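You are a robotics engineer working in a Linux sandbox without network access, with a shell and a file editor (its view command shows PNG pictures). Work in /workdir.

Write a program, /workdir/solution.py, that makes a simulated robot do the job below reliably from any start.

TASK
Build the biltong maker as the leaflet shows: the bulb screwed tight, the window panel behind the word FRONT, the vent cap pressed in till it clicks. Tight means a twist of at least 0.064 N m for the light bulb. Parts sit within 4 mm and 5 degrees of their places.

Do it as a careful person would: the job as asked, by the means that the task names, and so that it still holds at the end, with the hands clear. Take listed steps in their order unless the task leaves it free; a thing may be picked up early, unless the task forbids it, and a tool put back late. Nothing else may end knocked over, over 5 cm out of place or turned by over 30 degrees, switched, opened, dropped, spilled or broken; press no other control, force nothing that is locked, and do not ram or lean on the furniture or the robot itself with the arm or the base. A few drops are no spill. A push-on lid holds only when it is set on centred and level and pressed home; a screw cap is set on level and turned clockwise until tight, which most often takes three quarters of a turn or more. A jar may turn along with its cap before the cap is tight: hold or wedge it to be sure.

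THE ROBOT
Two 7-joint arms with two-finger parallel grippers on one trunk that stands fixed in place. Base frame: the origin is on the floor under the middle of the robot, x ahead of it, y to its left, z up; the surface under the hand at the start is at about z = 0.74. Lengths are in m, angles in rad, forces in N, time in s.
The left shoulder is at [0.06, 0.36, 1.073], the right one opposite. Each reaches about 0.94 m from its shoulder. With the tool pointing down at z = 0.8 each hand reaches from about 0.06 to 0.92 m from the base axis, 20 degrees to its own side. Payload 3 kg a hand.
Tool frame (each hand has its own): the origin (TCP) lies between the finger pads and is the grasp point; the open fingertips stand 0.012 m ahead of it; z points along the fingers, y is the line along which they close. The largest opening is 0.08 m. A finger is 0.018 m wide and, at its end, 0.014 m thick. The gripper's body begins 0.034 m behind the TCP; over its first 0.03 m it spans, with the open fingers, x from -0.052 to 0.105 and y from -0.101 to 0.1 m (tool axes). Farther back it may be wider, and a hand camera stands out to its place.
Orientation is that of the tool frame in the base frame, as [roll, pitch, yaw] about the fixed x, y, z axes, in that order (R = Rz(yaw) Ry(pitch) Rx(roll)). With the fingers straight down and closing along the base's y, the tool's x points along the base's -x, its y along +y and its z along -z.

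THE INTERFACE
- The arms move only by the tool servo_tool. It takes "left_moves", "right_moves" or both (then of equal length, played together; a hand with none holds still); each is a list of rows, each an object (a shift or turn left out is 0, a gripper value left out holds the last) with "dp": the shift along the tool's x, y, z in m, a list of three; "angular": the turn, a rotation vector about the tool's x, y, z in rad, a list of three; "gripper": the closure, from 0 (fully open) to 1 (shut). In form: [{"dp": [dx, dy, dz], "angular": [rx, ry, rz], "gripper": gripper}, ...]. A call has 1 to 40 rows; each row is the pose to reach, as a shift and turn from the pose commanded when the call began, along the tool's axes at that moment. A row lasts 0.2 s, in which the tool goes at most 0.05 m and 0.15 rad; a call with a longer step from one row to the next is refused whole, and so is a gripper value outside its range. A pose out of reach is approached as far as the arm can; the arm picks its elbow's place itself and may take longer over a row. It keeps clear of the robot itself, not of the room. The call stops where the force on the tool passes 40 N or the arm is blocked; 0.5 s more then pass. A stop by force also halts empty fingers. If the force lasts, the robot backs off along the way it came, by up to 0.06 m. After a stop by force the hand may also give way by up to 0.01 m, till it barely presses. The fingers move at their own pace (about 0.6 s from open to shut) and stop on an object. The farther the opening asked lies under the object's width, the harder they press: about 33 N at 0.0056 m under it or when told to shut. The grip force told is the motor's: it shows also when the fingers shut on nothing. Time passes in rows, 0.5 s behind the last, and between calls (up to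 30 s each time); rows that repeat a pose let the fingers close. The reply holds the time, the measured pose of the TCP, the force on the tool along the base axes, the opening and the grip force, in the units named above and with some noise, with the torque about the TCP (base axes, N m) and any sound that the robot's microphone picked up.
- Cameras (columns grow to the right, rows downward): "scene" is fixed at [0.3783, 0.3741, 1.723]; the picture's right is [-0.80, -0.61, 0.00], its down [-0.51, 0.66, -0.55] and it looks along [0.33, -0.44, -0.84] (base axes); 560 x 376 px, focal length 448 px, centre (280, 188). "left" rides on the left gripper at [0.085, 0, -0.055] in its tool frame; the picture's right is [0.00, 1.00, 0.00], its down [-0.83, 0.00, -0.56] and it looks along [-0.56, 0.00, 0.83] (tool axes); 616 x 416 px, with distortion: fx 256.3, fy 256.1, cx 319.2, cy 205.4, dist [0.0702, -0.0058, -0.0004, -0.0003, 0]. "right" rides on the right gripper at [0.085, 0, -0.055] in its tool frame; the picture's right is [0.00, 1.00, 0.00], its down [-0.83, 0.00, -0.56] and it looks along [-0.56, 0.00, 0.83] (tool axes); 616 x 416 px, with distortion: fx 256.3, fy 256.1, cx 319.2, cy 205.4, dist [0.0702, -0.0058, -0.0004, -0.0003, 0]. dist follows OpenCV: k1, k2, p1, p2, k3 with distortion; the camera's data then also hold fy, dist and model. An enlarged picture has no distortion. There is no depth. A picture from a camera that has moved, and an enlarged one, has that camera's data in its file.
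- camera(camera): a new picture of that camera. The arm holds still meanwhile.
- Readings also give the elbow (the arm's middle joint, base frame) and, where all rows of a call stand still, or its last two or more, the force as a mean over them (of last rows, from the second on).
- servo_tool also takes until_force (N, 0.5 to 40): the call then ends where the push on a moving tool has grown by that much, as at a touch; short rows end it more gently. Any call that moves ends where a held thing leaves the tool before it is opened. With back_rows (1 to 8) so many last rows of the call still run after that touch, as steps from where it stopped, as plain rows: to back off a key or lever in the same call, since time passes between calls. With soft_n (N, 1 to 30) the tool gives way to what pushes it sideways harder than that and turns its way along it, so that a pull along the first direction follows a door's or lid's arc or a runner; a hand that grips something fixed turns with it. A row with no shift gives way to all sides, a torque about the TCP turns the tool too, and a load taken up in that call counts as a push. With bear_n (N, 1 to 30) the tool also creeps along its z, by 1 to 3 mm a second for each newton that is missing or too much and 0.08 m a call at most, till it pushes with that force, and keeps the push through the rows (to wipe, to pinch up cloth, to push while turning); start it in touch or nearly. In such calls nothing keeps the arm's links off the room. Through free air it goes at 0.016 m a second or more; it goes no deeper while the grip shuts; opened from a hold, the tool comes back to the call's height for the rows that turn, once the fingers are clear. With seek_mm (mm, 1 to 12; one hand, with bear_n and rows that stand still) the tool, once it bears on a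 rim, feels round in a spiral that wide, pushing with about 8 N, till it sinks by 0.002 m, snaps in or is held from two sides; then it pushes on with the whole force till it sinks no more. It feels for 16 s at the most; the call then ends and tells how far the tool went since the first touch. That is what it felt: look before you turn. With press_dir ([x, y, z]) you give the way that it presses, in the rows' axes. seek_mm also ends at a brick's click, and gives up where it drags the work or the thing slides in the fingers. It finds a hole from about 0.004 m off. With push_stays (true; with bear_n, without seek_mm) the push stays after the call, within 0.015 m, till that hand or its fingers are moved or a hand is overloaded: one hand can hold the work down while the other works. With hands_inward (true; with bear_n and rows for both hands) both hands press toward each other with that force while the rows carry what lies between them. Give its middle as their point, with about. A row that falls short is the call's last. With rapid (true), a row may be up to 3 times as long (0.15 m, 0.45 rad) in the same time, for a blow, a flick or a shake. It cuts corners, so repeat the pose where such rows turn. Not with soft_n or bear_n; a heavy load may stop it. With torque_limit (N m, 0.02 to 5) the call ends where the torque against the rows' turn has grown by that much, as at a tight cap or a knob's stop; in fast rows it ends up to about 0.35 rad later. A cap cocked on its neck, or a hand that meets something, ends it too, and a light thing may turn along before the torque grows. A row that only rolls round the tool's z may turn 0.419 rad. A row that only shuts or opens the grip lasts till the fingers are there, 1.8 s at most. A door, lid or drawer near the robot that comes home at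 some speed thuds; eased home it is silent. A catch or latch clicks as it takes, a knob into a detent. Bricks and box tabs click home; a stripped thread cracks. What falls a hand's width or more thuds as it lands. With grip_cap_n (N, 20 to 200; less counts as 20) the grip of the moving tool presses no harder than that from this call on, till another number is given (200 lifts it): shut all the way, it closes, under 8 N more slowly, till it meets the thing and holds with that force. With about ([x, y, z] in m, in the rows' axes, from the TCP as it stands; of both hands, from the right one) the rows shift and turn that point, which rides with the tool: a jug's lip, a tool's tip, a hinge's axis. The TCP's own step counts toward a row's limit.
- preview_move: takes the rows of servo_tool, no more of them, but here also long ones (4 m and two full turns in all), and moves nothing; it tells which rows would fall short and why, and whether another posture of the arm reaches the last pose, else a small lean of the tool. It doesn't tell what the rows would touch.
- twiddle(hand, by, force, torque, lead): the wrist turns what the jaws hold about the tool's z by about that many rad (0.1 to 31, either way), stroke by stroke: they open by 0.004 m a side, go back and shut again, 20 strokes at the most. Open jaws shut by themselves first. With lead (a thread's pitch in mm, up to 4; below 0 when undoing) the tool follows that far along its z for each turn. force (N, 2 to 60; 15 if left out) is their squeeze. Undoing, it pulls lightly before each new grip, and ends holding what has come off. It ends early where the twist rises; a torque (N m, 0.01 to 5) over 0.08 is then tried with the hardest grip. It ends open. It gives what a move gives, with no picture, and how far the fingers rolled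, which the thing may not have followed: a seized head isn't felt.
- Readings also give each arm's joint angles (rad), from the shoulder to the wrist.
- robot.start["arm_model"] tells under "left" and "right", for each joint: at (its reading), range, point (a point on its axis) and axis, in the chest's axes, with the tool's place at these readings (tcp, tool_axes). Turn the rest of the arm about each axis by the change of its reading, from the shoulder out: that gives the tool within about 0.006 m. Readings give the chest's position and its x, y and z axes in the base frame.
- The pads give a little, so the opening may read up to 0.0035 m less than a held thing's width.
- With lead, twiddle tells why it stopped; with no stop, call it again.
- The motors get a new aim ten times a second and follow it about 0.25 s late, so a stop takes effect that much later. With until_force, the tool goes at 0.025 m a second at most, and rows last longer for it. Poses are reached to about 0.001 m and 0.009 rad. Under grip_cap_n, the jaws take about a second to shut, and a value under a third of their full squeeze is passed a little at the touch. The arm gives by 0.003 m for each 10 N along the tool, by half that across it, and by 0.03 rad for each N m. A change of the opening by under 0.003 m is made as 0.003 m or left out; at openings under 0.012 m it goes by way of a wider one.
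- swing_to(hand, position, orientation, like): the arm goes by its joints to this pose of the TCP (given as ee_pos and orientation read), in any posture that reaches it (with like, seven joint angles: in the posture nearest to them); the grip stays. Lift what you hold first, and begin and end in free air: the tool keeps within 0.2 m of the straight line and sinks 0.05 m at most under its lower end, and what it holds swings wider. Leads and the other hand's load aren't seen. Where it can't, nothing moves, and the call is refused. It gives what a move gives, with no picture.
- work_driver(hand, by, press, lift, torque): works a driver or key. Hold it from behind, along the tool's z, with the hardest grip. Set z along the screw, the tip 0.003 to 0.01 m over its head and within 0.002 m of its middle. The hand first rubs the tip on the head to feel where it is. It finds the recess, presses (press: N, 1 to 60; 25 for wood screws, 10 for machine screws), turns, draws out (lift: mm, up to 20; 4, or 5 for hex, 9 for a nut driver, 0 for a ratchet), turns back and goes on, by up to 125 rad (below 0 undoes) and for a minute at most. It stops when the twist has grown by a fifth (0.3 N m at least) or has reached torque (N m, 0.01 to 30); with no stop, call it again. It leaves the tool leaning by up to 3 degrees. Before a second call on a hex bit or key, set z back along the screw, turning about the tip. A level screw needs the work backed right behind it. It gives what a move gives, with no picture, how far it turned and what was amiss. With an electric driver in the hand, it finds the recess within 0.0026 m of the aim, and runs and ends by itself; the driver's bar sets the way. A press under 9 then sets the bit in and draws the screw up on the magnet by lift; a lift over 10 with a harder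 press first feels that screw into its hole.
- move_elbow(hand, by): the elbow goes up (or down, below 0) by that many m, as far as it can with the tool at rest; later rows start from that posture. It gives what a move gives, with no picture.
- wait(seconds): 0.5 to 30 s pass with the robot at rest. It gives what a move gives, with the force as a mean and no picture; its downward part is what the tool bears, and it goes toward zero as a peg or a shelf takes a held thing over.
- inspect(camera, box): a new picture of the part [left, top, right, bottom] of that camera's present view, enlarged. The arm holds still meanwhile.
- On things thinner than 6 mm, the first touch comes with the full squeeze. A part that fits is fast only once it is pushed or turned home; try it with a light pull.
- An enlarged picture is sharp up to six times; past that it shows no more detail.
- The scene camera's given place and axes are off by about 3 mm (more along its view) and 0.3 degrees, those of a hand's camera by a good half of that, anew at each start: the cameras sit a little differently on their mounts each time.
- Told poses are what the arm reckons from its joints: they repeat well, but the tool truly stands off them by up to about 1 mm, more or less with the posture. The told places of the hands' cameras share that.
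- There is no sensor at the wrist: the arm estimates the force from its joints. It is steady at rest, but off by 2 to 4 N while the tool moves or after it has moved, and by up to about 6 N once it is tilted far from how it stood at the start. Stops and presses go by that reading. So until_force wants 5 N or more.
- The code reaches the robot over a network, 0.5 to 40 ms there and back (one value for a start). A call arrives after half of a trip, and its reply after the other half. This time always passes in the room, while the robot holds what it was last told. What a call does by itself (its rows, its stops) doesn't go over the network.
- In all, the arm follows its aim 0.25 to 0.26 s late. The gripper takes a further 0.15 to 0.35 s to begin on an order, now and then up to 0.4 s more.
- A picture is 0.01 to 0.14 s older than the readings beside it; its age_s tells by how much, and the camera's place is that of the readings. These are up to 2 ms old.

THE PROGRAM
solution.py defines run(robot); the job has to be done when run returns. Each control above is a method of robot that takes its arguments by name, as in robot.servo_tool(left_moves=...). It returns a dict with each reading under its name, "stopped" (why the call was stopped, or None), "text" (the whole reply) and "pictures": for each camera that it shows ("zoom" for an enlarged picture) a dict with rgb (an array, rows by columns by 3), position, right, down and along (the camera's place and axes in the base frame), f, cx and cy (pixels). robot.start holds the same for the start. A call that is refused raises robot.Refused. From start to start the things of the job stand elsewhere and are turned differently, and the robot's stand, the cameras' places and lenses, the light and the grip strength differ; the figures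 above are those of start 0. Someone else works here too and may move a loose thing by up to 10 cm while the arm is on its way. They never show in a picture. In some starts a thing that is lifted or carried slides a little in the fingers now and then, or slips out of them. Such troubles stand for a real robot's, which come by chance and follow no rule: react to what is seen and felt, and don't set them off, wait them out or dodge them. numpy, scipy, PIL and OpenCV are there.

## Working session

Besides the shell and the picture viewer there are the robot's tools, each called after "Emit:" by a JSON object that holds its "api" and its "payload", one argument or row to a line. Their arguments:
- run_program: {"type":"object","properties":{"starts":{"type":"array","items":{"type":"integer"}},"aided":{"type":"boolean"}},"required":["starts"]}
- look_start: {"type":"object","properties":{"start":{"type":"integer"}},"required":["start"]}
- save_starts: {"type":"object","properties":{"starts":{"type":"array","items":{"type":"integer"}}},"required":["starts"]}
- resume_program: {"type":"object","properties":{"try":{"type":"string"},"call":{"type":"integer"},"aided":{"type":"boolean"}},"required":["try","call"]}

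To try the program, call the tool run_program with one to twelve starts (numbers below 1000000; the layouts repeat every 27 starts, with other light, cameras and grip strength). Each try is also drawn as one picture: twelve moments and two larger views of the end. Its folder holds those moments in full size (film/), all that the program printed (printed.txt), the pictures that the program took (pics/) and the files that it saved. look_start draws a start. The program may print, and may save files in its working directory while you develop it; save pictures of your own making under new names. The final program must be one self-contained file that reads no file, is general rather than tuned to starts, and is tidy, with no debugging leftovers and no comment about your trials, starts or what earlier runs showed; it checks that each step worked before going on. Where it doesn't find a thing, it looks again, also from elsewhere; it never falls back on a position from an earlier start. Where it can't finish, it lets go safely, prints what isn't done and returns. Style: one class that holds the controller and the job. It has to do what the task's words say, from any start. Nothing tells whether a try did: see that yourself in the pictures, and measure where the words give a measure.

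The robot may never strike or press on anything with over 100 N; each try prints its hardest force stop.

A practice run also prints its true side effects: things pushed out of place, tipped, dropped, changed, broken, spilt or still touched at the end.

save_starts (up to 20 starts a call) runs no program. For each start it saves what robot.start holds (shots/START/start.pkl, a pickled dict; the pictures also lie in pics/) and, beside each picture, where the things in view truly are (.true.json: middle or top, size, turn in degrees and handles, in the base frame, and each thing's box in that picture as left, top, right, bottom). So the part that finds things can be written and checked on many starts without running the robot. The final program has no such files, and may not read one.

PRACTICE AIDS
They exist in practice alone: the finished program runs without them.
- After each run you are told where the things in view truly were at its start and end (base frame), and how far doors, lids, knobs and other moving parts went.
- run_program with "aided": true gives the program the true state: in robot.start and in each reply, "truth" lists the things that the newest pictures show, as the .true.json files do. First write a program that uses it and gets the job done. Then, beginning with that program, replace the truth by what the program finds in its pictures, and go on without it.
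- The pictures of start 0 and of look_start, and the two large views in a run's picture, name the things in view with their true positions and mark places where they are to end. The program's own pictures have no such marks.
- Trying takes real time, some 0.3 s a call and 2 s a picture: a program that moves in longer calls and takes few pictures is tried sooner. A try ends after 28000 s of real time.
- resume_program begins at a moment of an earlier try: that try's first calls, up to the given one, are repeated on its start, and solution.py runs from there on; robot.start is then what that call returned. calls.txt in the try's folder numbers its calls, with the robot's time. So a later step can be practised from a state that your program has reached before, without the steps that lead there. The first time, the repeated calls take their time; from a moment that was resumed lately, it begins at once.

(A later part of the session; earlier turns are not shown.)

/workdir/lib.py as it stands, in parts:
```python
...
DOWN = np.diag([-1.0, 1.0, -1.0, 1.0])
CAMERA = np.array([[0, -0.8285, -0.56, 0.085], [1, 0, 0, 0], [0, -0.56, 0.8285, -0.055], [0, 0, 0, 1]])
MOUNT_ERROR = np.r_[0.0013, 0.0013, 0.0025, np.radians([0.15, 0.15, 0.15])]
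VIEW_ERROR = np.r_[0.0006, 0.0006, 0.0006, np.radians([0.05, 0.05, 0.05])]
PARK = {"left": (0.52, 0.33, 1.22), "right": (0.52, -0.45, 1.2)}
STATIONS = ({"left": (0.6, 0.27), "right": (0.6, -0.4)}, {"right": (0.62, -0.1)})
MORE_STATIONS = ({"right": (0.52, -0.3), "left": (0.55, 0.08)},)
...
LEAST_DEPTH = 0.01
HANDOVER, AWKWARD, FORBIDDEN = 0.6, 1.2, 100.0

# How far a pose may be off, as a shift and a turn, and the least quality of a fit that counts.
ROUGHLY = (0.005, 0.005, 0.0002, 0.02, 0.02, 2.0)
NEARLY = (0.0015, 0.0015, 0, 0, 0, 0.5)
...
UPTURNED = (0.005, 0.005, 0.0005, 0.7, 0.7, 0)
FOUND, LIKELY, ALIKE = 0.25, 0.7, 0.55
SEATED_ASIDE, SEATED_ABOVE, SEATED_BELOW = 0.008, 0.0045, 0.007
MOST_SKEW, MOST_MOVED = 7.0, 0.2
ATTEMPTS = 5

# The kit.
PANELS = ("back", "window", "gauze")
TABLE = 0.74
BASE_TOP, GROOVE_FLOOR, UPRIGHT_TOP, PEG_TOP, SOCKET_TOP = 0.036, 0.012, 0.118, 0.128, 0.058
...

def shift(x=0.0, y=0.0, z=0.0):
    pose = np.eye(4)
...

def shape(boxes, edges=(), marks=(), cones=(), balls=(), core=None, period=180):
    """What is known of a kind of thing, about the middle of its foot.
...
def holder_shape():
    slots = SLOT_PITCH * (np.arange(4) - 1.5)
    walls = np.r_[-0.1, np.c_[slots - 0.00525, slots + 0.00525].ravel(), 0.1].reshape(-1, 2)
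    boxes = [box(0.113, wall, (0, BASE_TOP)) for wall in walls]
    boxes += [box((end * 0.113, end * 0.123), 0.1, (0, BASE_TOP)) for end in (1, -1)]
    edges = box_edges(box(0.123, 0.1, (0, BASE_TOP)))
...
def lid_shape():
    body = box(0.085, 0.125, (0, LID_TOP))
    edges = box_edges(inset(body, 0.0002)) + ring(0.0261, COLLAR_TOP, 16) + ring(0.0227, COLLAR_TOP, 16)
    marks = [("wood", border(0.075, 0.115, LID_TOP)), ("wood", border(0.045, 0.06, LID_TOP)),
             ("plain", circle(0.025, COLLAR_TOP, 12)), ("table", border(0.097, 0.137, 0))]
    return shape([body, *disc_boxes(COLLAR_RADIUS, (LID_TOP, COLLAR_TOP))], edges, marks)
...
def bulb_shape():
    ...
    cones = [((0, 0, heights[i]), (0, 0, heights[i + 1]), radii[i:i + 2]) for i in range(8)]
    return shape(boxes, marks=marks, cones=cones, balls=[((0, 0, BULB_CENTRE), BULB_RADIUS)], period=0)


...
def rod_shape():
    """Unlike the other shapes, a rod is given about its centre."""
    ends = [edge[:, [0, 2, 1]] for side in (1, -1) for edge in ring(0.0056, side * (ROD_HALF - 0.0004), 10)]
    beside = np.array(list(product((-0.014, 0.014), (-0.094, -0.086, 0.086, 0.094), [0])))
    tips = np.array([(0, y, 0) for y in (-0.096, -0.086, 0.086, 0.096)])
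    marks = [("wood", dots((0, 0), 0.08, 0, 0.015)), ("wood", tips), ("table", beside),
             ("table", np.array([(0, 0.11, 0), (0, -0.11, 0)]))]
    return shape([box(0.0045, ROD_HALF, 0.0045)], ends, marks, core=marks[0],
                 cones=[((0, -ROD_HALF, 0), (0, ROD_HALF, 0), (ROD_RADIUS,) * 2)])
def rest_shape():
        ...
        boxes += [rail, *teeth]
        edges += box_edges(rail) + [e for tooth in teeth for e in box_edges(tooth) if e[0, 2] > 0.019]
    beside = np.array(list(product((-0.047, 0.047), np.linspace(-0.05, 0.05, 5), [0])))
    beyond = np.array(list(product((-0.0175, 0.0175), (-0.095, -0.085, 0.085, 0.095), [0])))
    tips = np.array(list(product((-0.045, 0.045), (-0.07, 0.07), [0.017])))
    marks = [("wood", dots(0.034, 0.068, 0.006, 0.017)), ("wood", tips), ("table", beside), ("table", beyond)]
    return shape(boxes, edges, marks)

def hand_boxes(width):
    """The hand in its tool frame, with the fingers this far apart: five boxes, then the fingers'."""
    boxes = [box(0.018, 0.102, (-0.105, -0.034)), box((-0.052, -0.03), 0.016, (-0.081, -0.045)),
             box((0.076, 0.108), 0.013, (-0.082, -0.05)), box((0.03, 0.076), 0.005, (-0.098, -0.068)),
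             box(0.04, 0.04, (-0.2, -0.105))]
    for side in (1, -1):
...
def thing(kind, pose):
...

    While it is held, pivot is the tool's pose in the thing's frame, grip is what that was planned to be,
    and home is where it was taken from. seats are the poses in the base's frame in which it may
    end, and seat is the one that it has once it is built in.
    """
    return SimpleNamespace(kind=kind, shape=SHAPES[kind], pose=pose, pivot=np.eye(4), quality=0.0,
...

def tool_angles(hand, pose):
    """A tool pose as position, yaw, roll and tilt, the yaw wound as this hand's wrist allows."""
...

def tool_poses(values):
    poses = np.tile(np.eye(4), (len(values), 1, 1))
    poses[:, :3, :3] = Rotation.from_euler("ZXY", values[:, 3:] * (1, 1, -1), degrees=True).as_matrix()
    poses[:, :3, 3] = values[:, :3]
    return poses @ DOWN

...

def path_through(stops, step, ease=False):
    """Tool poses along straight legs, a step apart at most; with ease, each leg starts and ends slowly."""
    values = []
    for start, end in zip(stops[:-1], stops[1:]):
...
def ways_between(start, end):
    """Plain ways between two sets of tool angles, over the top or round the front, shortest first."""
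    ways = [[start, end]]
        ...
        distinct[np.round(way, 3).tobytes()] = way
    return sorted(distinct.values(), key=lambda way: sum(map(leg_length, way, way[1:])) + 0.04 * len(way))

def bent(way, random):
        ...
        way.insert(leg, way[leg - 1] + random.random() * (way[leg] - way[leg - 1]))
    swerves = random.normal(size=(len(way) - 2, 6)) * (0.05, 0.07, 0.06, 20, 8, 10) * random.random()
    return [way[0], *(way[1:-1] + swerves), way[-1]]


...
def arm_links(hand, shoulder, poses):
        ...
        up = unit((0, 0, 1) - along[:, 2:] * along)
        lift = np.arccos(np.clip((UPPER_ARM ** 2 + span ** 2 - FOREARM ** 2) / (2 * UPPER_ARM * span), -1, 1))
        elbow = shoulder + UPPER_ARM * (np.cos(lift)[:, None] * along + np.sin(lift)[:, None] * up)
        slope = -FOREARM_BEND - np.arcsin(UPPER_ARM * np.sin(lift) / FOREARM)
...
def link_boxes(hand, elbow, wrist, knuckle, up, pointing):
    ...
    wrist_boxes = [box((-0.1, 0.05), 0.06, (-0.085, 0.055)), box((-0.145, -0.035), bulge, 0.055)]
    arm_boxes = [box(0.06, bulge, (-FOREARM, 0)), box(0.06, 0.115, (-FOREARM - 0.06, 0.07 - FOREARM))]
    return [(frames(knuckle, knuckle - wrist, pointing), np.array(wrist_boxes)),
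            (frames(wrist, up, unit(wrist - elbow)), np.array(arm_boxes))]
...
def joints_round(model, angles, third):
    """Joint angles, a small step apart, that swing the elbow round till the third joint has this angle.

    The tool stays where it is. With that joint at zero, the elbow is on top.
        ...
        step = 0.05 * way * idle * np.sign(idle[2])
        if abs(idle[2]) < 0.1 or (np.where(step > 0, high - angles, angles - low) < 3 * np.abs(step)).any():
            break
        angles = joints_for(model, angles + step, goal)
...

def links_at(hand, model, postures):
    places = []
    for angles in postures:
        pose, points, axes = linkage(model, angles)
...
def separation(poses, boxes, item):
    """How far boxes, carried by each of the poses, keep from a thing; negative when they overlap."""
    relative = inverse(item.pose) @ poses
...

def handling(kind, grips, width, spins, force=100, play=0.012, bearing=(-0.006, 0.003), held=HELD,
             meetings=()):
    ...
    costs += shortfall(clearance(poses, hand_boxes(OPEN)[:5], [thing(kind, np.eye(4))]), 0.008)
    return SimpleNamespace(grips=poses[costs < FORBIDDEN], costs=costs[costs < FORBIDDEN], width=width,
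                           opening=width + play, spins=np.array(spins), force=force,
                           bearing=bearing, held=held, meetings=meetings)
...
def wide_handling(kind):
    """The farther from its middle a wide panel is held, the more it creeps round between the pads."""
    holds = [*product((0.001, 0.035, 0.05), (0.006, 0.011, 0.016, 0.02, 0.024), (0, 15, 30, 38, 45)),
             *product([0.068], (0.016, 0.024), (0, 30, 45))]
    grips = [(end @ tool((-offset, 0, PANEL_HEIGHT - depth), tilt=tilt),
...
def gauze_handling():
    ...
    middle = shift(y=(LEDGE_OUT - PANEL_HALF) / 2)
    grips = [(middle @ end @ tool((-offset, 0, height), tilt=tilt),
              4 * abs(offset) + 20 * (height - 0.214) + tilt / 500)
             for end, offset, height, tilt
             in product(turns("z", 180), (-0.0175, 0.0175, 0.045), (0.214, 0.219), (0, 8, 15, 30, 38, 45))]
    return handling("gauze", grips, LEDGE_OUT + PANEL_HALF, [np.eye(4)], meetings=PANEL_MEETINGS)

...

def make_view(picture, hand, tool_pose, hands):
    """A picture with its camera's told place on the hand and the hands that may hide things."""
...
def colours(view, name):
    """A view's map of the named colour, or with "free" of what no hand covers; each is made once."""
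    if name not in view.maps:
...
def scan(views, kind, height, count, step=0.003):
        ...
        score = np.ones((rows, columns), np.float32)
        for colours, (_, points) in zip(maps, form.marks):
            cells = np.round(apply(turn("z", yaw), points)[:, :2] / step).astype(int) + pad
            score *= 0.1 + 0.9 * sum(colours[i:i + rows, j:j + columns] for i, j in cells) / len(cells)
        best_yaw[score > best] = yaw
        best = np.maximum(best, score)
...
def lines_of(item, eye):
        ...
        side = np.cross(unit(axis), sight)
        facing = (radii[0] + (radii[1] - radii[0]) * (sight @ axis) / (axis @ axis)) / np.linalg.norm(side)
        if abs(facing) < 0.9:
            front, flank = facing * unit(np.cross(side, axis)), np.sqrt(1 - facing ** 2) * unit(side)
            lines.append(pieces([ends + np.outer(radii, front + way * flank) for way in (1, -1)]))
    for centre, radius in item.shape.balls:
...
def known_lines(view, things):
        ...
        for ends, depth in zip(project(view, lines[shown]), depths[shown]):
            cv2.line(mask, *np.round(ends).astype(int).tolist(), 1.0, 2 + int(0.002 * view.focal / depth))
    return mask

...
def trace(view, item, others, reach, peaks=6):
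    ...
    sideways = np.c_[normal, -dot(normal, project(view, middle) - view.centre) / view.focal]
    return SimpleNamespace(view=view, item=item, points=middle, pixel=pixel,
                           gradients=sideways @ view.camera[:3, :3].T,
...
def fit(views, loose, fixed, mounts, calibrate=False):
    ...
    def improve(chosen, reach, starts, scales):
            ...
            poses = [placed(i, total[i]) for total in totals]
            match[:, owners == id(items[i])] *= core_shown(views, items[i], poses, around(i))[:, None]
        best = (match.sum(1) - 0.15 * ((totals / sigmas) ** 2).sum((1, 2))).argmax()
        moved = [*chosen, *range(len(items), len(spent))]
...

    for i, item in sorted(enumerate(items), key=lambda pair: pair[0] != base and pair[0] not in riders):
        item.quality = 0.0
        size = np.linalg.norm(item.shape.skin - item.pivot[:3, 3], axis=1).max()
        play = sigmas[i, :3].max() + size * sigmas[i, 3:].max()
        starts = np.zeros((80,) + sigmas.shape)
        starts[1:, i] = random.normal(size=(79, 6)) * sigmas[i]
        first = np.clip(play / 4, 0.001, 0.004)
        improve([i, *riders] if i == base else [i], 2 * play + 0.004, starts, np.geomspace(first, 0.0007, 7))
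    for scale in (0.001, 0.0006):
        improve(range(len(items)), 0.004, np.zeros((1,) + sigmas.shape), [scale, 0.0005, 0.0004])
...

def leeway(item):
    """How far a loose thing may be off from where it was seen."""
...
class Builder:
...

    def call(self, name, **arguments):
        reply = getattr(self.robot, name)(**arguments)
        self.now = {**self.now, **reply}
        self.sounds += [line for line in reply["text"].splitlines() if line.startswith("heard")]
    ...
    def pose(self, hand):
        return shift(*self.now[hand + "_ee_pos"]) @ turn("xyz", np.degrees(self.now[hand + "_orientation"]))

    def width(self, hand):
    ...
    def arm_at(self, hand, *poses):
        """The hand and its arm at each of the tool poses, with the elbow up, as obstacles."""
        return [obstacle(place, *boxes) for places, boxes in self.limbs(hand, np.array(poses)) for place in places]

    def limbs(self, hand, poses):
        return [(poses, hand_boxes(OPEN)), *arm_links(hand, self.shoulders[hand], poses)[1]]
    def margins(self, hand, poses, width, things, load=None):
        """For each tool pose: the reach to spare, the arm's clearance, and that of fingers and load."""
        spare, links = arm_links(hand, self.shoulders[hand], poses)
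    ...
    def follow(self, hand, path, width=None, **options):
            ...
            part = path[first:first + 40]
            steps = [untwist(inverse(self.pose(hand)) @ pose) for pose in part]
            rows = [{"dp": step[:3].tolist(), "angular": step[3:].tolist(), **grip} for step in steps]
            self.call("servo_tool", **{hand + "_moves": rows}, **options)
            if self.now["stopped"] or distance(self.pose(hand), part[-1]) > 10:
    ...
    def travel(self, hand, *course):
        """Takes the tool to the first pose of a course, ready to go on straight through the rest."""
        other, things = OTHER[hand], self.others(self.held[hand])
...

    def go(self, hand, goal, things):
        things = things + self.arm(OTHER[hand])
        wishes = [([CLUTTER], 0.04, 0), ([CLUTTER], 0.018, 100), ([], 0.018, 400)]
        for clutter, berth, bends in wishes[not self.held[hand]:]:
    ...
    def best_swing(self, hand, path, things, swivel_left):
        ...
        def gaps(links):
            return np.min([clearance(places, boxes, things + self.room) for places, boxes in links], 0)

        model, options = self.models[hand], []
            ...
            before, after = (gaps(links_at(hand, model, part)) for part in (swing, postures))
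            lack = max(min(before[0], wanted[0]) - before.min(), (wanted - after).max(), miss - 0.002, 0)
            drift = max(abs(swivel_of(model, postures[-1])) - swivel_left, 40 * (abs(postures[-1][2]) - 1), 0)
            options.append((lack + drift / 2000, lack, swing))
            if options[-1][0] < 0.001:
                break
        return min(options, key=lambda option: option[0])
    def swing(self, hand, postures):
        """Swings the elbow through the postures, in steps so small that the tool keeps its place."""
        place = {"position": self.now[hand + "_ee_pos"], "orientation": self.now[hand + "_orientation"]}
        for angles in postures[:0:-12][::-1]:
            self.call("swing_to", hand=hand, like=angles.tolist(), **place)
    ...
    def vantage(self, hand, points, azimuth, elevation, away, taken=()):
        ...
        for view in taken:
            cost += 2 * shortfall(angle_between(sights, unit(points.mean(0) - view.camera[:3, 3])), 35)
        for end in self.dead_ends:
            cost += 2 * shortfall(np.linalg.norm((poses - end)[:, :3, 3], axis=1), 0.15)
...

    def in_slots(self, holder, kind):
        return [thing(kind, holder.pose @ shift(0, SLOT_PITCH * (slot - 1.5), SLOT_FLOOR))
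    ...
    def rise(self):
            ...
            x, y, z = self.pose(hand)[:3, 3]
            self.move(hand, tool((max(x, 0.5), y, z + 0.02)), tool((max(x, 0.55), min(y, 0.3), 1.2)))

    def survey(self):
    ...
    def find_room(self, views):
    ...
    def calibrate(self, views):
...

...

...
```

```bash
cd /workdir && cp -r src w/src_046 && cp lib.py w/lib_046.py && cat > w/edit20.py <<'EOF'
import sys; sys.path.insert(0,'/workdir')
from ed import *
sub('src/00_head.py',
 ('''CAMERA = np.array([[0, -0.8285, -0.56, 0.085], [1, 0, 0, 0], [0, -0.56, 0.8285, -0.055], [0, 0, 0, 1]])
''','''CAMERA = np.array([[0, -0.8285, -0.56, 0.085],
                   [1, 0, 0, 0],
                   [0, -0.56, 0.8285, -0.055],
                   [0, 0, 0, 1]])
'''),
 ('''PARK = {''','''
# Where the hands wait, look from and work, and the room that they keep.
PARK = {'''),
 ('''HANDOVER, AWKWARD, FORBIDDEN = 0.6, 1.2, 100.0
''','''ATTEMPTS = 5

# The costs by which plans are ranked.
HANDOVER, AWKWARD, FORBIDDEN = 0.6, 1.2, 100.0
'''),
 ('''# How far a pose may be off, as a shift and a turn, and the least quality of a fit that counts.
''','''# How far a pose may be off, as a shift and a turn.
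'''),
 ('''FOUND, LIKELY, ALIKE = 0.25, 0.7, 0.55
''','''
# The least scores that count: of a fit to edges, of a scan for colours, and of colours after a fit.
FOUND, LIKELY, ALIKE = 0.25, 0.7, 0.55

# How far a part may be from its seat, from its grip, and from where it was last seen.
'''),
 ('''MOST_SKEW, MOST_MOVED = 7.0, 0.2
ATTEMPTS = 5
''','''MOST_SKEW, MOST_MOVED = 7.0, 0.2
'''),
 ('''def shift(x=0.0''','''# Geometry

def shift(x=0.0'''))
sub('src/10_shapes.py',
 ('''def shape(boxes,''','''# Shapes

def shape(boxes,'''),
 ('''    walls = np.r_[-0.1, np.c_[slots - 0.00525, slots + 0.00525].ravel(), 0.1].reshape(-1, 2)
    boxes = [box(0.113, wall, (0, BASE_TOP)) for wall in walls]
''','''    ribs = np.r_[-0.1, np.c_[slots - 0.00525, slots + 0.00525].ravel(), 0.1].reshape(-1, 2)
    boxes = [box(0.113, rib, (0, BASE_TOP)) for rib in ribs]
'''),
 ('''    edges = box_edges(inset(body, 0.0002)) + ring(0.0261, COLLAR_TOP, 16) + ring(0.0227, COLLAR_TOP, 16)
''','''    edges = box_edges(inset(body, 0.0002))
    edges += ring(0.0261, COLLAR_TOP, 16) + ring(0.0227, COLLAR_TOP, 16)
'''),
 ('''    return shape(boxes, marks=marks, cones=cones, balls=[((0, 0, BULB_CENTRE), BULB_RADIUS)], period=0)
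''','''    balls = [((0, 0, BULB_CENTRE), BULB_RADIUS)]
    return shape(boxes, marks=marks, cones=cones, balls=balls, period=0)
'''),
 ('''    ends = [edge[:, [0, 2, 1]] for side in (1, -1) for edge in ring(0.0056, side * (ROD_HALF - 0.0004), 10)]
''','''    ends = [edge[:, [0, 2, 1]]
            for side in (1, -1) for edge in ring(0.0056, side * (ROD_HALF - 0.0004), 10)]
'''),
 ('''        edges += box_edges(rail) + [e for tooth in teeth for e in box_edges(tooth) if e[0, 2] > 0.019]
''','''        edges += box_edges(rail)
        edges += [e for tooth in teeth for e in box_edges(tooth) if e[0, 2] > 0.019]
'''),
 ('''("wood", tips), ("table", beside), ("table", beyond)]
''','''("wood", tips),
             ("table", beside), ("table", beyond)]
'''),
 ('''    """The hand in its tool frame, with the fingers this far apart: five boxes, then the fingers'."""
    boxes = [box(0.018, 0.102, (-0.105, -0.034)), box((-0.052, -0.03), 0.016, (-0.081, -0.045)),
             box((0.076, 0.108), 0.013, (-0.082, -0.05)), box((0.03, 0.076), 0.005, (-0.098, -0.068)),
''','''    """The hand in its tool frame, opened this wide: five boxes of its body, then the fingers."""
    boxes = [box(0.018, 0.102, (-0.105, -0.034)),
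             box((-0.052, -0.03), 0.016, (-0.081, -0.045)),
             box((0.076, 0.108), 0.013, (-0.082, -0.05)),
             box((0.03, 0.076), 0.005, (-0.098, -0.068)),
'''),
 ('''    While it is held, pivot is the tool's pose in the thing's frame, grip is what that was planned to be,
    and home is where it was taken from. seats are the poses in the base's frame in which it may
    end, and seat is the one that it has once it is built in.
''','''    While it is held, pivot is the tool's pose in the thing's frame, grip is what that was planned
    to be, and home is where it was taken from. seats are the poses in the base's frame in which it
    may end, and seat is the one that it has once it is built in.
'''))
sub('src/15_arm.py',
 ('''def tool_angles(hand, pose):''','''# Ways and arms

def tool_angles(hand, pose):'''),
 ('''def tool_poses(values):
    poses = np.tile(np.eye(4), (len(values), 1, 1))
    poses[:, :3, :3] = Rotation.from_euler("ZXY", values[:, 3:] * (1, 1, -1), degrees=True).as_matrix()
''','''def tool_poses(values):
    """The tool poses for rows of tool angles."""
    poses, angles = np.tile(np.eye(4), (len(values), 1, 1)), values[:, 3:] * (1, 1, -1)
    poses[:, :3, :3] = Rotation.from_euler("ZXY", angles, degrees=True).as_matrix()
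'''),
 ('''def path_through(stops, step, ease=False):
    """Tool poses along straight legs, a step apart at most; with ease, each leg starts and ends slowly."""
''','''def way_length(way):
    """The length of a way, each stop counting as 4 cm."""
    return sum(map(leg_length, way, way[1:])) + 0.04 * len(way)


def path_through(stops, step, ease=False):
    """Tool poses along straight legs, a step apart at most; with ease, closer near the stops."""
'''),
 ('''"""Plain ways between two sets of tool angles, over the top or round the front, shortest first."""''',
  '''"""Plain ways from start to end, over the top or round the front, the shortest first."""'''),
 ('''key=lambda way: sum(map(leg_length, way, way[1:])) + 0.04 * len(way))''','''key=way_length)'''),
 ('''    swerves = random.normal(size=(len(way) - 2, 6)) * (0.05, 0.07, 0.06, 20, 8, 10) * random.random()
    return [way[0], *(way[1:-1] + swerves), way[-1]]
''','''    swerves = random.normal(size=(len(way) - 2, 6)) * (0.05, 0.07, 0.06, 20, 8, 10)
    return [way[0], *(way[1:-1] + swerves * random.random()), way[-1]]
'''),
 ('''        lift = np.arccos(np.clip((UPPER_ARM ** 2 + span ** 2 - FOREARM ** 2) / (2 * UPPER_ARM * span), -1, 1))
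''','''        cosine = (UPPER_ARM ** 2 + span ** 2 - FOREARM ** 2) / (2 * UPPER_ARM * span)
        lift = np.arccos(np.clip(cosine, -1, 1))
'''),
 ('''    arm_boxes = [box(0.06, bulge, (-FOREARM, 0)), box(0.06''','''    arm_boxes = [box(0.06, bulge, (-FOREARM, 0)),
                 box(0.06'''),
 ('''"""Joint angles, a small step apart, that swing the elbow round till the third joint has this angle.
''','''"""Postures, a small step apart, that swing the elbow round till the third joint has this angle.
'''),
 ('''        if abs(idle[2]) < 0.1 or (np.where(step > 0, high - angles, angles - low) < 3 * np.abs(step)).any():
''','''        room = np.where(step > 0, high - angles, angles - low)
        if abs(idle[2]) < 0.1 or (room < 3 * np.abs(step)).any():
'''),
 ('''def links_at(hand, model, postures):
''','''def links_at(hand, model, postures):
    """Where the wrist and the forearm are in each of the postures."""
'''),
 ('''keep from a thing; negative when they overlap."""''','''keep from a thing; negative for an overlap."""'''))
sub('src/17_grips.py',
 ('''def handling(kind, grips''','''# Grips and ways into seats

def handling(kind, grips'''),
 ('''    return SimpleNamespace(grips=poses[costs < FORBIDDEN], costs=costs[costs < FORBIDDEN], width=width,
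''','''    usable = costs < FORBIDDEN
    return SimpleNamespace(grips=poses[usable], costs=costs[usable], width=width,
'''),
 ('''"""The farther from its middle a wide panel is held, the more it creeps round between the pads."""
    holds = [*product((0.001, 0.035, 0.05), (0.006, 0.011, 0.016, 0.02, 0.024), (0, 15, 30, 38, 45)),
''','''"""The farther from its middle a wide panel is held, the more it creeps round in the grip."""
    depths = 0.006, 0.011, 0.016, 0.02, 0.024
    holds = [*product((0.001, 0.035, 0.05), depths, (0, 15, 30, 38, 45)),
'''),
 ('''    grips = [(middle @ end @ tool''','''    holds = list(product((-0.0175, 0.0175, 0.045), (0.214, 0.219), (0, 8, 15, 30, 38, 45)))
    grips = [(middle @ end @ tool'''),
 ('''             for end, offset, height, tilt
             in product(turns("z", 180), (-0.0175, 0.0175, 0.045), (0.214, 0.219), (0, 8, 15, 30, 38, 45))]
''','''             for end, (offset, height, tilt) in product(turns("z", 180), holds)]
'''))
sub('src/20_vision.py',
 ('''def make_view(''','''# Pictures

def make_view('''),
 ('''"""A view's map of the named colour, or with "free" of what no hand covers; each is made once."""''',
  '''"""A view's map of the named colour, or with "free" of what no hand covers, made only once."""'''),
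 ('''        for colours, (_, points) in zip(maps, form.marks):
''','''        for shown, (_, points) in zip(maps, form.marks):
'''),
 ('''            score *= 0.1 + 0.9 * sum(colours[i:i + rows, j:j + columns] for i, j in cells) / len(cells)
''','''            total = sum(shown[i:i + rows, j:j + columns] for i, j in cells)
            score *= 0.1 + 0.9 * total / len(cells)
'''),
 ('''        facing = (radii[0] + (radii[1] - radii[0]) * (sight @ axis) / (axis @ axis)) / np.linalg.norm(side)
''','''        radius = radii[0] + (radii[1] - radii[0]) * (sight @ axis) / (axis @ axis)
        facing = radius / np.linalg.norm(side)
'''),
 ('''            front, flank = facing * unit(np.cross(side, axis)), np.sqrt(1 - facing ** 2) * unit(side)
''','''            front = facing * unit(np.cross(side, axis))
            flank = np.sqrt(1 - facing ** 2) * unit(side)
'''),
 ('''            cv2.line(mask, *np.round(ends).astype(int).tolist(), 1.0, 2 + int(0.002 * view.focal / depth))
''','''            thickness = 2 + int(0.002 * view.focal / depth)
            cv2.line(mask, *np.round(ends).astype(int).tolist(), 1.0, thickness)
'''),
 ('''SimpleNamespace(view=view, item=item, points=middle''','''SimpleNamespace(item=item, points=middle'''),
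 ('''            match[:, owners == id(items[i])] *= core_shown(views, items[i], poses, around(i))[:, None]
''','''            shown = core_shown(views, items[i], poses, around(i))
            match[:, owners == id(items[i])] *= shown[:, None]
'''),
 ('''    for i, item in sorted(enumerate(items), key=lambda pair: pair[0] != base and pair[0] not in riders):
        item.quality = 0.0
        size = np.linalg.norm(item.shape.skin - item.pivot[:3, 3], axis=1).max()
''','''    for i in sorted(range(len(items)), key=lambda i: i != base and i not in riders):
        items[i].quality = 0.0
        size = np.linalg.norm(items[i].shape.skin - items[i].pivot[:3, 3], axis=1).max()
'''),
 ('''        first = np.clip(play / 4, 0.001, 0.004)
        improve([i, *riders] if i == base else [i], 2 * play + 0.004, starts, np.geomspace(first, 0.0007, 7))
''','''        scales = np.geomspace(np.clip(play / 4, 0.001, 0.004), 0.0007, 7)
        improve([i, *riders] if i == base else [i], 2 * play + 0.004, starts, scales)
'''),
 ('''def leeway(item):''','''# How things lie, and where they belong

def leeway(item):'''))
sub('src/30_motion.py',
 ('''    def call(self, name, **arguments):
''','''    def call(self, name, **arguments):
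        """Uses a control, keeps its readings, and notices when a held part is gone."""
'''),
 ('''        return shift(*self.now[hand + "_ee_pos"]) @ turn("xyz", np.degrees(self.now[hand + "_orientation"]))
''','''        angles = np.degrees(self.now[hand + "_orientation"])
        return shift(*self.now[hand + "_ee_pos"]) @ turn("xyz", angles)
'''),
 ('''        return [obstacle(place, *boxes) for places, boxes in self.limbs(hand, np.array(poses)) for place in places]
''','''        return [obstacle(place, *boxes)
                for places, boxes in self.limbs(hand, np.array(poses)) for place in places]
'''),
 ('''"""For each tool pose: the reach to spare, the arm's clearance, and that of fingers and load."""''',
  '''"""For each tool pose: the reach to spare, and the clearance of arm and fingers or load."""'''),
 ('''            rows = [{"dp": step[:3].tolist(), "angular": step[3:].tolist(), **grip} for step in steps]
''','''            rows = [{"dp": step[:3], "angular": step[3:], **grip} for step in steps]
'''),
 ('''steps = [untwist(inverse(self.pose(hand)) @ pose) for pose in part]''','''steps = [untwist(inverse(self.pose(hand)) @ pose).tolist() for pose in part]'''),
 ('''"""Takes the tool to the first pose of a course, ready to go on straight through the rest."""''',
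  '''"""Takes the tool to the first pose of a course, ready to go straight through the rest."""'''),
 ('''    def go(self, hand, goal, things):
''','''    def go(self, hand, goal, things):
        """Takes the tool round the things to the goal; a load keeps over the clutter if it can."""
'''),
 ('''            return np.min([clearance(places, boxes, things + self.room) for places, boxes in links], 0)
''','''            return np.min([clearance(*link, things + self.room) for link in links], 0)
'''),
 ('''            lack = max(min(before[0], wanted[0]) - before.min(), (wanted - after).max(), miss - 0.002, 0)
            drift = max(abs(swivel_of(model, postures[-1])) - swivel_left, 40 * (abs(postures[-1][2]) - 1), 0)
''','''            lack = max(min(before[0], wanted[0]) - before.min(), (wanted - after).max(),
                       miss - 0.002, 0)
            drift = max(abs(swivel_of(model, postures[-1])) - swivel_left,
                        40 * (abs(postures[-1][2]) - 1), 0)
'''),
 ('''"""Swings the elbow through the postures, in steps so small that the tool keeps its place."""
        place = {"position": self.now[hand + "_ee_pos"], "orientation": self.now[hand + "_orientation"]}
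''','''"""Swings the elbow through the postures, in steps so small that the tool stays put."""
        place = {"position": self.now[hand + "_ee_pos"],
                 "orientation": self.now[hand + "_orientation"]}
'''))
sub('src/40_look.py',
 ('''            cost += 2 * shortfall(angle_between(sights, unit(points.mean(0) - view.camera[:3, 3])), 35)
''','''            apart = angle_between(sights, unit(points.mean(0) - view.camera[:3, 3]))
            cost += 2 * shortfall(apart, 35)
'''),
 ('''            self.move(hand, tool((max(x, 0.5), y, z + 0.02)), tool((max(x, 0.55), min(y, 0.3), 1.2)))
''','''            ahead, above = (max(x, 0.5), y, z + 0.02), (max(x, 0.55), min(y, 0.3), 1.2)
            self.move(hand, tool(ahead), tool(above))
'''),
 ('''"""Takes what lies left of the table's edge, and the paper behind the base, as tall obstacles."""''',
  '''"""Takes what is left of the table, and the leaflet behind the base, as tall obstacles."""'''),
 ('''        close = []
        for hand in reversed(HANDS):
            for azimuth, elevation in ((15, 75), (80, 55), (0, 40)):
                close.append(self.observe(hand, socket, -SIDE[hand] * azimuth, elevation, 0.28, frame))
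''','''        close = [self.observe(hand, socket, -SIDE[hand] * azimuth, elevation, 0.28, frame)
                 for hand in reversed(HANDS)
                 for azimuth, elevation in ((15, 75), (80, 55), (0, 40))]
'''),
 ('''        face = np.array(list(product([-0.085], np.linspace(-0.06, 0.06, 120), np.linspace(0.01, 0.026, 12))))
        light = sample(close[-1].light, project(close[-1], apply(self.base.pose, face))).mean(-1)
''','''        face = product([-0.085], np.linspace(-0.06, 0.06, 120), np.linspace(0.01, 0.026, 12))
        pixels = project(close[-1], apply(self.base.pose, list(face)))
        light = sample(close[-1].light, pixels).mean(-1)
'''),
 ('''            for option in options:
                fit(views, [(option, STANDING)], self.things + panels[:slot] + panels[slot + 1:], self.mounts)
''','''            around = self.things + panels[:slot] + panels[slot + 1:]
            for option in options:
                fit(views, [(option, STANDING)], around, self.mounts)
'''),
 ('''        green = colours(views[-1], "green")
        max(wide, key=lambda panel: sample(green, project(views[-1], apply(panel.pose, edge))).mean()).kind = "back"
''','''        pixels = [project(views[-1], apply(panel.pose, edge)) for panel in wide]
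        green = sample(colours(views[-1], "green"), np.array(pixels)).mean(1)
        wide[green.argmax()].kind = "back"
'''),
 ('''        views, points = [], skin_of(item)
''','''        views, points = [], skin_of(item)
        frame = np.vstack([points, item.pose[:3, 3] + box_skin(box(0.12, 0.12, 0), 1)])
'''),
 ('''                frame = apply(shift(*item.pose[:3, 3]), box_skin(box(0.12, 0.12, 0), 1))
                views.append(self.observe(hand, points, azimuth, elevation, 0.35, np.vstack([points, frame]), views))
''','''                views.append(self.observe(hand, points, azimuth, elevation, 0.35, frame, views))
'''),
 ('''        views, holder = self.overview(STATIONS), part and self.hand_with(part)
        if holder:
            self.fit_held(holder, [self.look(holder), *self.look_round(part, [(0, 20), (60, 20)])])
''','''        views, hand = self.overview(STATIONS), part and self.hand_with(part)
        if hand:
            self.fit_held(hand, [self.look(hand), *self.look_round(part, [(0, 20), (60, 20)])])
'''),
 ('''if part and not holder and not''','''if part and not hand and not'''),
 ('''self.all_of("base", "holder", "lid", "pan", "rest", "rod", "bulb", "cap", *PANELS):''','''self.things:'''),
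 ('''"""Where a part may have fallen: straight down from where it was last, or in or by a seat."""''',
  '''"""Where a part may have fallen: straight down from where it was, or in or by a seat."""'''),
 ('''            views = [SimpleNamespace(**{**vars(view), "known": known_lines(view, things)}) for view in views]
''','''            views = [SimpleNamespace(**{**vars(view), "known": known_lines(view, things)})
                     for view in views]
'''),
 ('''            levels += [lid.pose[2, 3] + LID_TOP for lid in self.all_of("lid") if lid.seat is not None]
''','''            levels += [lid.pose[2, 3] + LID_TOP for lid in self.built_in("lid")]
'''),
 ('''    def in_slots(self''','''    def built_in(self, *kinds):
        return [item for item in self.all_of(*kinds) if item.seat is not None]

    def in_slots(self'''))
sub('src/50_handle.py',
 ('''        cost = shortfall(spare, 0.04) + shortfall(spare, 0.012) + shortfall(body, 0.012) + shortfall(tip, 0.003)
''','''        cost = (shortfall(spare, 0.04) + shortfall(spare, 0.012)
                + shortfall(body, 0.012) + shortfall(tip, 0.003))
'''),
 ('''                limbs = self.limbs("right", meeting @ rights)
                gaps = np.array([np.min([clearance(places, boxes, self.arm_at("left", pose))
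                                         for places, boxes in limbs], 0) for pose in meeting @ lefts])
                left, right = (shortfall(arm_links(hand, self.shoulders[hand], meeting @ grips)[0], 0.04)
                               for hand, grips in zip(HANDS, (lefts, rights)))
                costs.append(left[:, None] + right + shortfall(gaps - 0.005, 0.02))
''','''                limbs = self.limbs("right", meeting @ rights)
                arms = [self.arm_at("left", pose) for pose in meeting @ lefts]
                gaps = np.min([[clearance(*limb, arm) for arm in arms] for limb in limbs], 0)
                left, right = (arm_links(hand, self.shoulders[hand], meeting @ grips)[0]
                               for hand, grips in zip(HANDS, (lefts, rights)))
                costs.append(shortfall(left, 0.04)[:, None] + shortfall(right, 0.04)
                             + shortfall(gaps - 0.005, 0.02))
'''),
 ('''"""The poses by which a part leaves its place: in the holder, a panel goes along its slot."""''',
  '''"""The poses by which a part leaves its place; a panel goes along its slot in the holder."""'''),
 ('''        how, holder = HANDLING[item.kind], self.hand_with(item)
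        grips, costs = how.grips, how.costs
        if holder:
''','''        how, holding = HANDLING[item.kind], self.hand_with(item)
        grips, costs = how.grips, how.costs
        if holding:
'''),("take[holder][0]","take[holding][0]"),
 ('''        if not self.hand_with(item) and self.seat_of(item) is not None and self.seated(item, anchors):
''','''        lies_there = not self.hand_with(item) and self.seat_of(item) is not None
        if lies_there and self.seated(item, anchors):
'''),
 ('''        self.move(hand, shift(z=TABLE - skin_of(item)[:, 2].min()) @ self.pose(hand), step=0.005, until_force=6)
''','''        drop = shift(z=TABLE - skin_of(item)[:, 2].min())
        self.move(hand, drop @ self.pose(hand), step=0.005, until_force=6)
'''))
sub('src/60_job.py',
 ('''        panels = [(panel, LEANING) for panel in self.all_of(*kinds) if panel.seat is not None]
        return [(self.base, NEARLY), *panels]
''','''        return [(self.base, NEARLY), *((panel, LEANING) for panel in self.built_in(*kinds))]
'''),
 ('''    def set_bulb(self, bulb):
''','''    def set_bulb(self, bulb):
        """Stands the bulb in its socket."""
'''),
 ('''    def tighten_bulb(self):
''','''    def tighten_bulb(self):
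        """Turns the bulb till the twist at the wrist is well over what counts as tight."""
'''),
 ('''    def lay_pan(self, pan):
''','''    def lay_pan(self, pan):
        """Lays the pan on the uprights, between their pegs."""
'''),
 ('''    def stand_wide(self, panel):
''','''    def stand_wide(self, panel):
        """Stands the window in the groove behind the word FRONT, or the back panel opposite."""
'''),
 ('''    def stand_gauze(self, panel, end):
''','''    def stand_gauze(self, panel, end):
        """Brings a gauze panel in between the wide ones, its ledge inward, and stands it there."""
'''),
 ('''            stops = [(-0.003, 0.016, 6, 9), (-0.003, 0, 6, 9), (0.0015, 0, 6, 9), (0.0015, 0, 0, 9), (0, 0, 0, 9)]
            poses = [place(lead * along, out, up) @ about(corner, turn("z", lead * yaw) @ turn("x", lean))
                     for along, out, yaw, lean in stops]
            return [*poses, *swaying(shift(z=-0.0045) @ poses[-1]), place(0, 0, up - 0.009) @ turn("x", 6),
                    place(0, 0, up - 0.011), place(0, 0, 0.005), place(0, -0.0012, 0.003), place(0, -0.0012)]
''','''            stops = (-0.003, 0.016, 6), (-0.003, 0, 6), (0.0015, 0, 6), (0.0015, 0, 0), (0, 0, 0)
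            poses = [place(lead * along, out, up) @ about(corner, turn("xz", (9, lead * yaw)))
                     for along, out, yaw in stops]
            return [*poses, *swaying(shift(z=-0.0045) @ poses[-1]),
                    place(0, 0, up - 0.009) @ turn("x", 6), place(0, 0, up - 0.011),
                    place(0, 0, 0.005), place(0, -0.0012, 0.003), place(0, -0.0012)]
'''),
 ('''"""Draws the base back if a rod lies so close by it that the fingers can't get round that."""''',
  '''"""Moves the base back a little if a rod lies too close by it for the fingers."""'''),
 ('''            self.drag_base(self.base_place(self.base_start[:3, 3] + (0.025, 0, 0), self.others(self.base)))
''','''            wish = self.base_start[:3, 3] + (0.025, 0, 0)
            self.drag_base(self.base_place(wish, self.others(self.base)))
'''),
 ('''    def drag_base(self, goal):
''','''    def drag_base(self, goal):
        """Slides the base over the table by one of its uprights, and looks where it has got to."""
'''),
 ('''        views = [self.observe(plan.hand, middle, azimuth, 60, 0.3, skin_of(self.base)) for azimuth in (30, -30)]
''','''        views = [self.observe(plan.hand, middle, azimuth, 60, 0.3, skin_of(self.base))
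                 for azimuth in (30, -30)]
'''),
 ('''[other.seat[0, 3] for other in self.all_of("rod") if other.seat is not None]''','''[other.seat[0, 3] for other in self.built_in("rod")]'''),
 ('''            faces = [self.on_base(panel, (0, PANEL_HALF, PANEL_HEIGHT))[1] for panel in self.all_of("gauze")]
            place, play = self.base.pose @ seat @ shift(y=np.mean(faces)), np.ptp(faces) / 2 - ROD_HALF
''','''            faces = [self.on_base(panel, (0, PANEL_HALF, PANEL_HEIGHT))[1]
                     for panel in self.all_of("gauze")]
            place = self.base.pose @ seat @ shift(y=np.mean(faces))
            play, depth = np.ptp(faces) / 2 - ROD_HALF, PANEL_HEIGHT - NOTCH_FLOOR
'''),
 ('''6, PANEL_HEIGHT - NOTCH_FLOOR, 0.005 - play''','''6, depth, 0.005 - play'''),
 ('''    def put_lid(self, lid):
''','''    def put_lid(self, lid):
        """Hooks a corner of the lid over the panels that lean out most, and draws them in with it."""
'''),
 ('''            dipped = about((*lead * LID_INNER, LID_RIM), turn("y", 4 * lead[0]) @ turn("x", -2.5 * lead[1]))
''','''            tilt = turn("xy", (-2.5 * lead[1], 4 * lead[0]))
            dipped = about((*lead * LID_INNER, LID_RIM), tilt)
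'''),
 ('''    def set_cap(self, cap):
''','''    def set_cap(self, cap):
        """Sets the cap into the lid's collar."""
'''))
EOF
python3 w/edit20.py && ./build.sh && python3 w/lint.py; grep -nE '^.{101,}' src/*.py | sed 's/^src\///'; python3 -c "
from lib import *
print(np.abs(turn('xz',(9,6))-turn('z',6)@turn('x',9)).max(), np.abs(turn('xy',(-2.5,4))-turn('y',4)@turn('x',-2.5)).max())"
```

```text
field never read pixel
field never read weight
field never read strength
field never read offsets
60_job.py:207:        """Hooks a corner of the lid over the panels that lean out most, and draws them in with it."""
1.1102230246251565e-16 1.1102230246251565e-16
```

```bash
cd /workdir && python3 - <<'EOF'
from ed import *
sub('src/60_job.py',('"""Hooks a corner of the lid over the panels that lean out most, and draws them in with it."""','"""Hooks a corner of the lid over the panels that lean out most, draws them in, lays it on."""'))
sub('src/60_job.py',('"""Hooks a corner of the lid over the panels that lean out most, draws them in, lays it on."""','"""Lays the lid on, one corner first, so that it draws in the panels that lean out."""'))
EOF
./build.sh && awk 'length>100' solution.py | wc -l && sed -n 1,75p solution.py && cp w/all.txt w/all_045.txt && w/all.sh 0 7 10 17 | cut -c1-150; grep -E "^ ?(0|7|10|17) " w/all_045.txt | cut -c1-150
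```

```text
0
"""Builds the biltong maker: bulb, drip pan, four panels, three rods, lid and vent cap.

Parts are found by matching their shapes to pictures from the hand cameras. While one hand
holds a part over its place, the other looks at both, and the offset seen is taken out.
Lengths are in metres and angles in degrees unless a name says otherwise.
"""
from functools import partial
from itertools import groupby, product
from types import SimpleNamespace

import cv2
import numpy as np
from scipy.spatial.transform import Rotation

HANDS = ("left", "right")
OTHER = {"left": "right", "right": "left"}
SIDE = {"left": 1, "right": -1}

# The robot.
UPPER_ARM, FOREARM, WRIST_OFFSET, WRIST_TO_TCP = 0.3266, 0.3928, 0.088, 0.207
FOREARM_BEND = np.arctan2(0.0825, 0.384)
ROLL_INWARD, ROLL_OUTWARD = 209.0, 119.0
OPEN, FINGERTIP = 0.08, 0.012
DOWN = np.diag([-1.0, 1.0, -1.0, 1.0])
CAMERA = np.array([[0, -0.8285, -0.56, 0.085],
                   [1, 0, 0, 0],
                   [0, -0.56, 0.8285, -0.055],
                   [0, 0, 0, 1]])
MOUNT_ERROR = np.r_[0.0013, 0.0013, 0.0025, np.radians([0.15, 0.15, 0.15])]
VIEW_ERROR = np.r_[0.0006, 0.0006, 0.0006, np.radians([0.05, 0.05, 0.05])]

# Where the hands wait, look from and work, and the room that they keep.
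PARK = {"left": (0.52, 0.33, 1.22), "right": (0.52, -0.45, 1.2)}
STATIONS = ({"left": (0.6, 0.27), "right": (0.6, -0.4)}, {"right": (0.62, -0.1)})
MORE_STATIONS = ({"right": (0.52, -0.3), "left": (0.55, 0.08)},)
NEAREST = 0.45
WORKSPACE = ((0.42, 1.0), (-0.7, 0.5))
EASY_REACH = 0.765
BASE_PLAY = 0.041
STANDOFF, RETREAT = 0.07, 0.06
GRAZE = 0.0015
LEAST_DEPTH = 0.01
ATTEMPTS = 5

# The costs by which plans are ranked.
HANDOVER, AWKWARD, FORBIDDEN = 0.6, 1.2, 100.0

# How far a pose may be off, as a shift and a turn.
ROUGHLY = (0.005, 0.005, 0.0002, 0.02, 0.02, 2.0)
NEARLY = (0.0015, 0.0015, 0, 0, 0, 0.5)
STANDING = (0.003, 0.001, 0.0007, 1.5, 0.1, 0.2)
LEANING = (0.001, 0.0004, 0.0003, 1.2, 0.05, 0.2)
HELD = (0.0013, 0.001, 0.0013, 0.6, 0.8, 0.6)
ROLLED = (0.002, 0.001, 0.002, 7.0, 7.0, 0.5)
SLID = (0.006, 0.0015, 0.006, 1.5, 4.0, 1.5)
SET_DOWN = (0.002, 0.002, 0.003, 2.0, 2.0, 0.7)
DROPPED = (0.005, 0.005, 0.004, 3.0, 3.0, 2.5)
UPTURNED = (0.005, 0.005, 0.0005, 0.7, 0.7, 0)

# The least scores that count: of a fit to edges, of a scan for colours, and of colours after a fit.
FOUND, LIKELY, ALIKE = 0.25, 0.7, 0.55

# How far a part may be from its seat, from its grip, and from where it was last seen.
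SEATED_ASIDE, SEATED_ABOVE, SEATED_BELOW = 0.008, 0.0045, 0.007
MOST_SKEW, MOST_MOVED = 7.0, 0.2

# The kit.
PANELS = ("back", "window", "gauze")
TABLE = 0.74
BASE_TOP, GROOVE_FLOOR, UPRIGHT_TOP, PEG_TOP, SOCKET_TOP = 0.036, 0.012, 0.118, 0.128, 0.058
GROOVE_X, GROOVE_Y = 0.06775, 0.10775
PANEL_HEIGHT, PANEL_HALF, WIDE_HALF, GAUZE_HALF = 0.235, 0.0045, 0.1115, 0.062
LEDGE_OUT, NOTCH_FLOOR, TOOTH_TOP, NOTCH_PITCH = 0.0155, 0.213, 0.223, 0.035
SLOT_PITCH, SLOT_FLOOR = 0.052, 0.008
ROD_RADIUS, ROD_HALF, ROD_ON_REST = 0.006, 0.1015, 0.02
 0 [ 0.695 -0.12 ] ok calls 354 swings 18 t 689 cpu 71 {} ['room2>[0.52 0.24]']
 7 [ 0.775 -0.104] ok calls 402 swings 19 t 748 cpu 85 {} ['room0>[0.58 0.14]', 'room1>[ 0.82 -0.36]', 'room2>[ 0.68 -0.62]']
10 [ 0.769 -0.138] ok calls 417 swings 36 t 754 cpu 97 {} ['room1>[ 0.68 -0.58]', 'room2>[ 0.68 -0.62]']
17 [0.695 0.03 ] ok calls 328 swings 14 t 646 cpu 85 {} ['room2>[0.48 0.48]', 'lack r2 1', 'lack r2 1']
 0 [ 0.695 -0.12 ] ok calls 354 swings 18 t 689 cpu 67 {} ['room2>[0.52 0.24]']
 7 [ 0.775 -0.104] ok calls 402 swings 19 t 748 cpu 84 {} ['room0>[0.58 0.14]', 'room1>[ 0.82 -0.36]', 'room2>[ 0.68 -0.62]']
10 [ 0.769 -0.138] ok calls 417 swings 36 t 754 cpu 96 {} ['room1>[ 0.68 -0.58]', 'room2>[ 0.68 -0.62]']
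17 [0.695 0.03 ] ok calls 328 swings 14 t 646 cpu 81 {} ['room2>[0.48 0.48]', 'lack r2 1', 'lack r2 1']
```

```bash
cd /workdir && ./build.sh && cp -r src w/src_final1 && cp solution.py w/solution_final1.py && tail -30 solution.py && grep -n "open(\|pickle\|truth" solution.py
```

```text
        for count in range(ATTEMPTS):
            if count and step != self.survey and not self.succeeds(self.find_again, part):
                continue
            if self.succeeds(step, *([part] if part else [])):
                return True
        self.let_go()
        return False

    def let_go(self):
        """Sets down whatever is still held."""
        for hand in HANDS:
            if self.held[hand] and not self.succeeds(self.put_back, hand) and self.held[hand]:
                self.succeeds(self.set_down, hand)

    def build(self):
        to_do = self.steps()
        self.rise()
        if self.attempt(self.survey, None):
            for step, part in self.preparations():
                self.attempt(step, part)
            while to_do and self.attempt(to_do[0][1], self.loose(to_do[0][2])):
                to_do.pop(0)
        for hand in HANDS:
            self.succeeds(self.park, hand)
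        left = ", ".join(name for name, _, _ in to_do)
        print(f"Not done: {left}." if left else "The biltong maker is built.")


def run(robot):
    Builder(robot).build()
```

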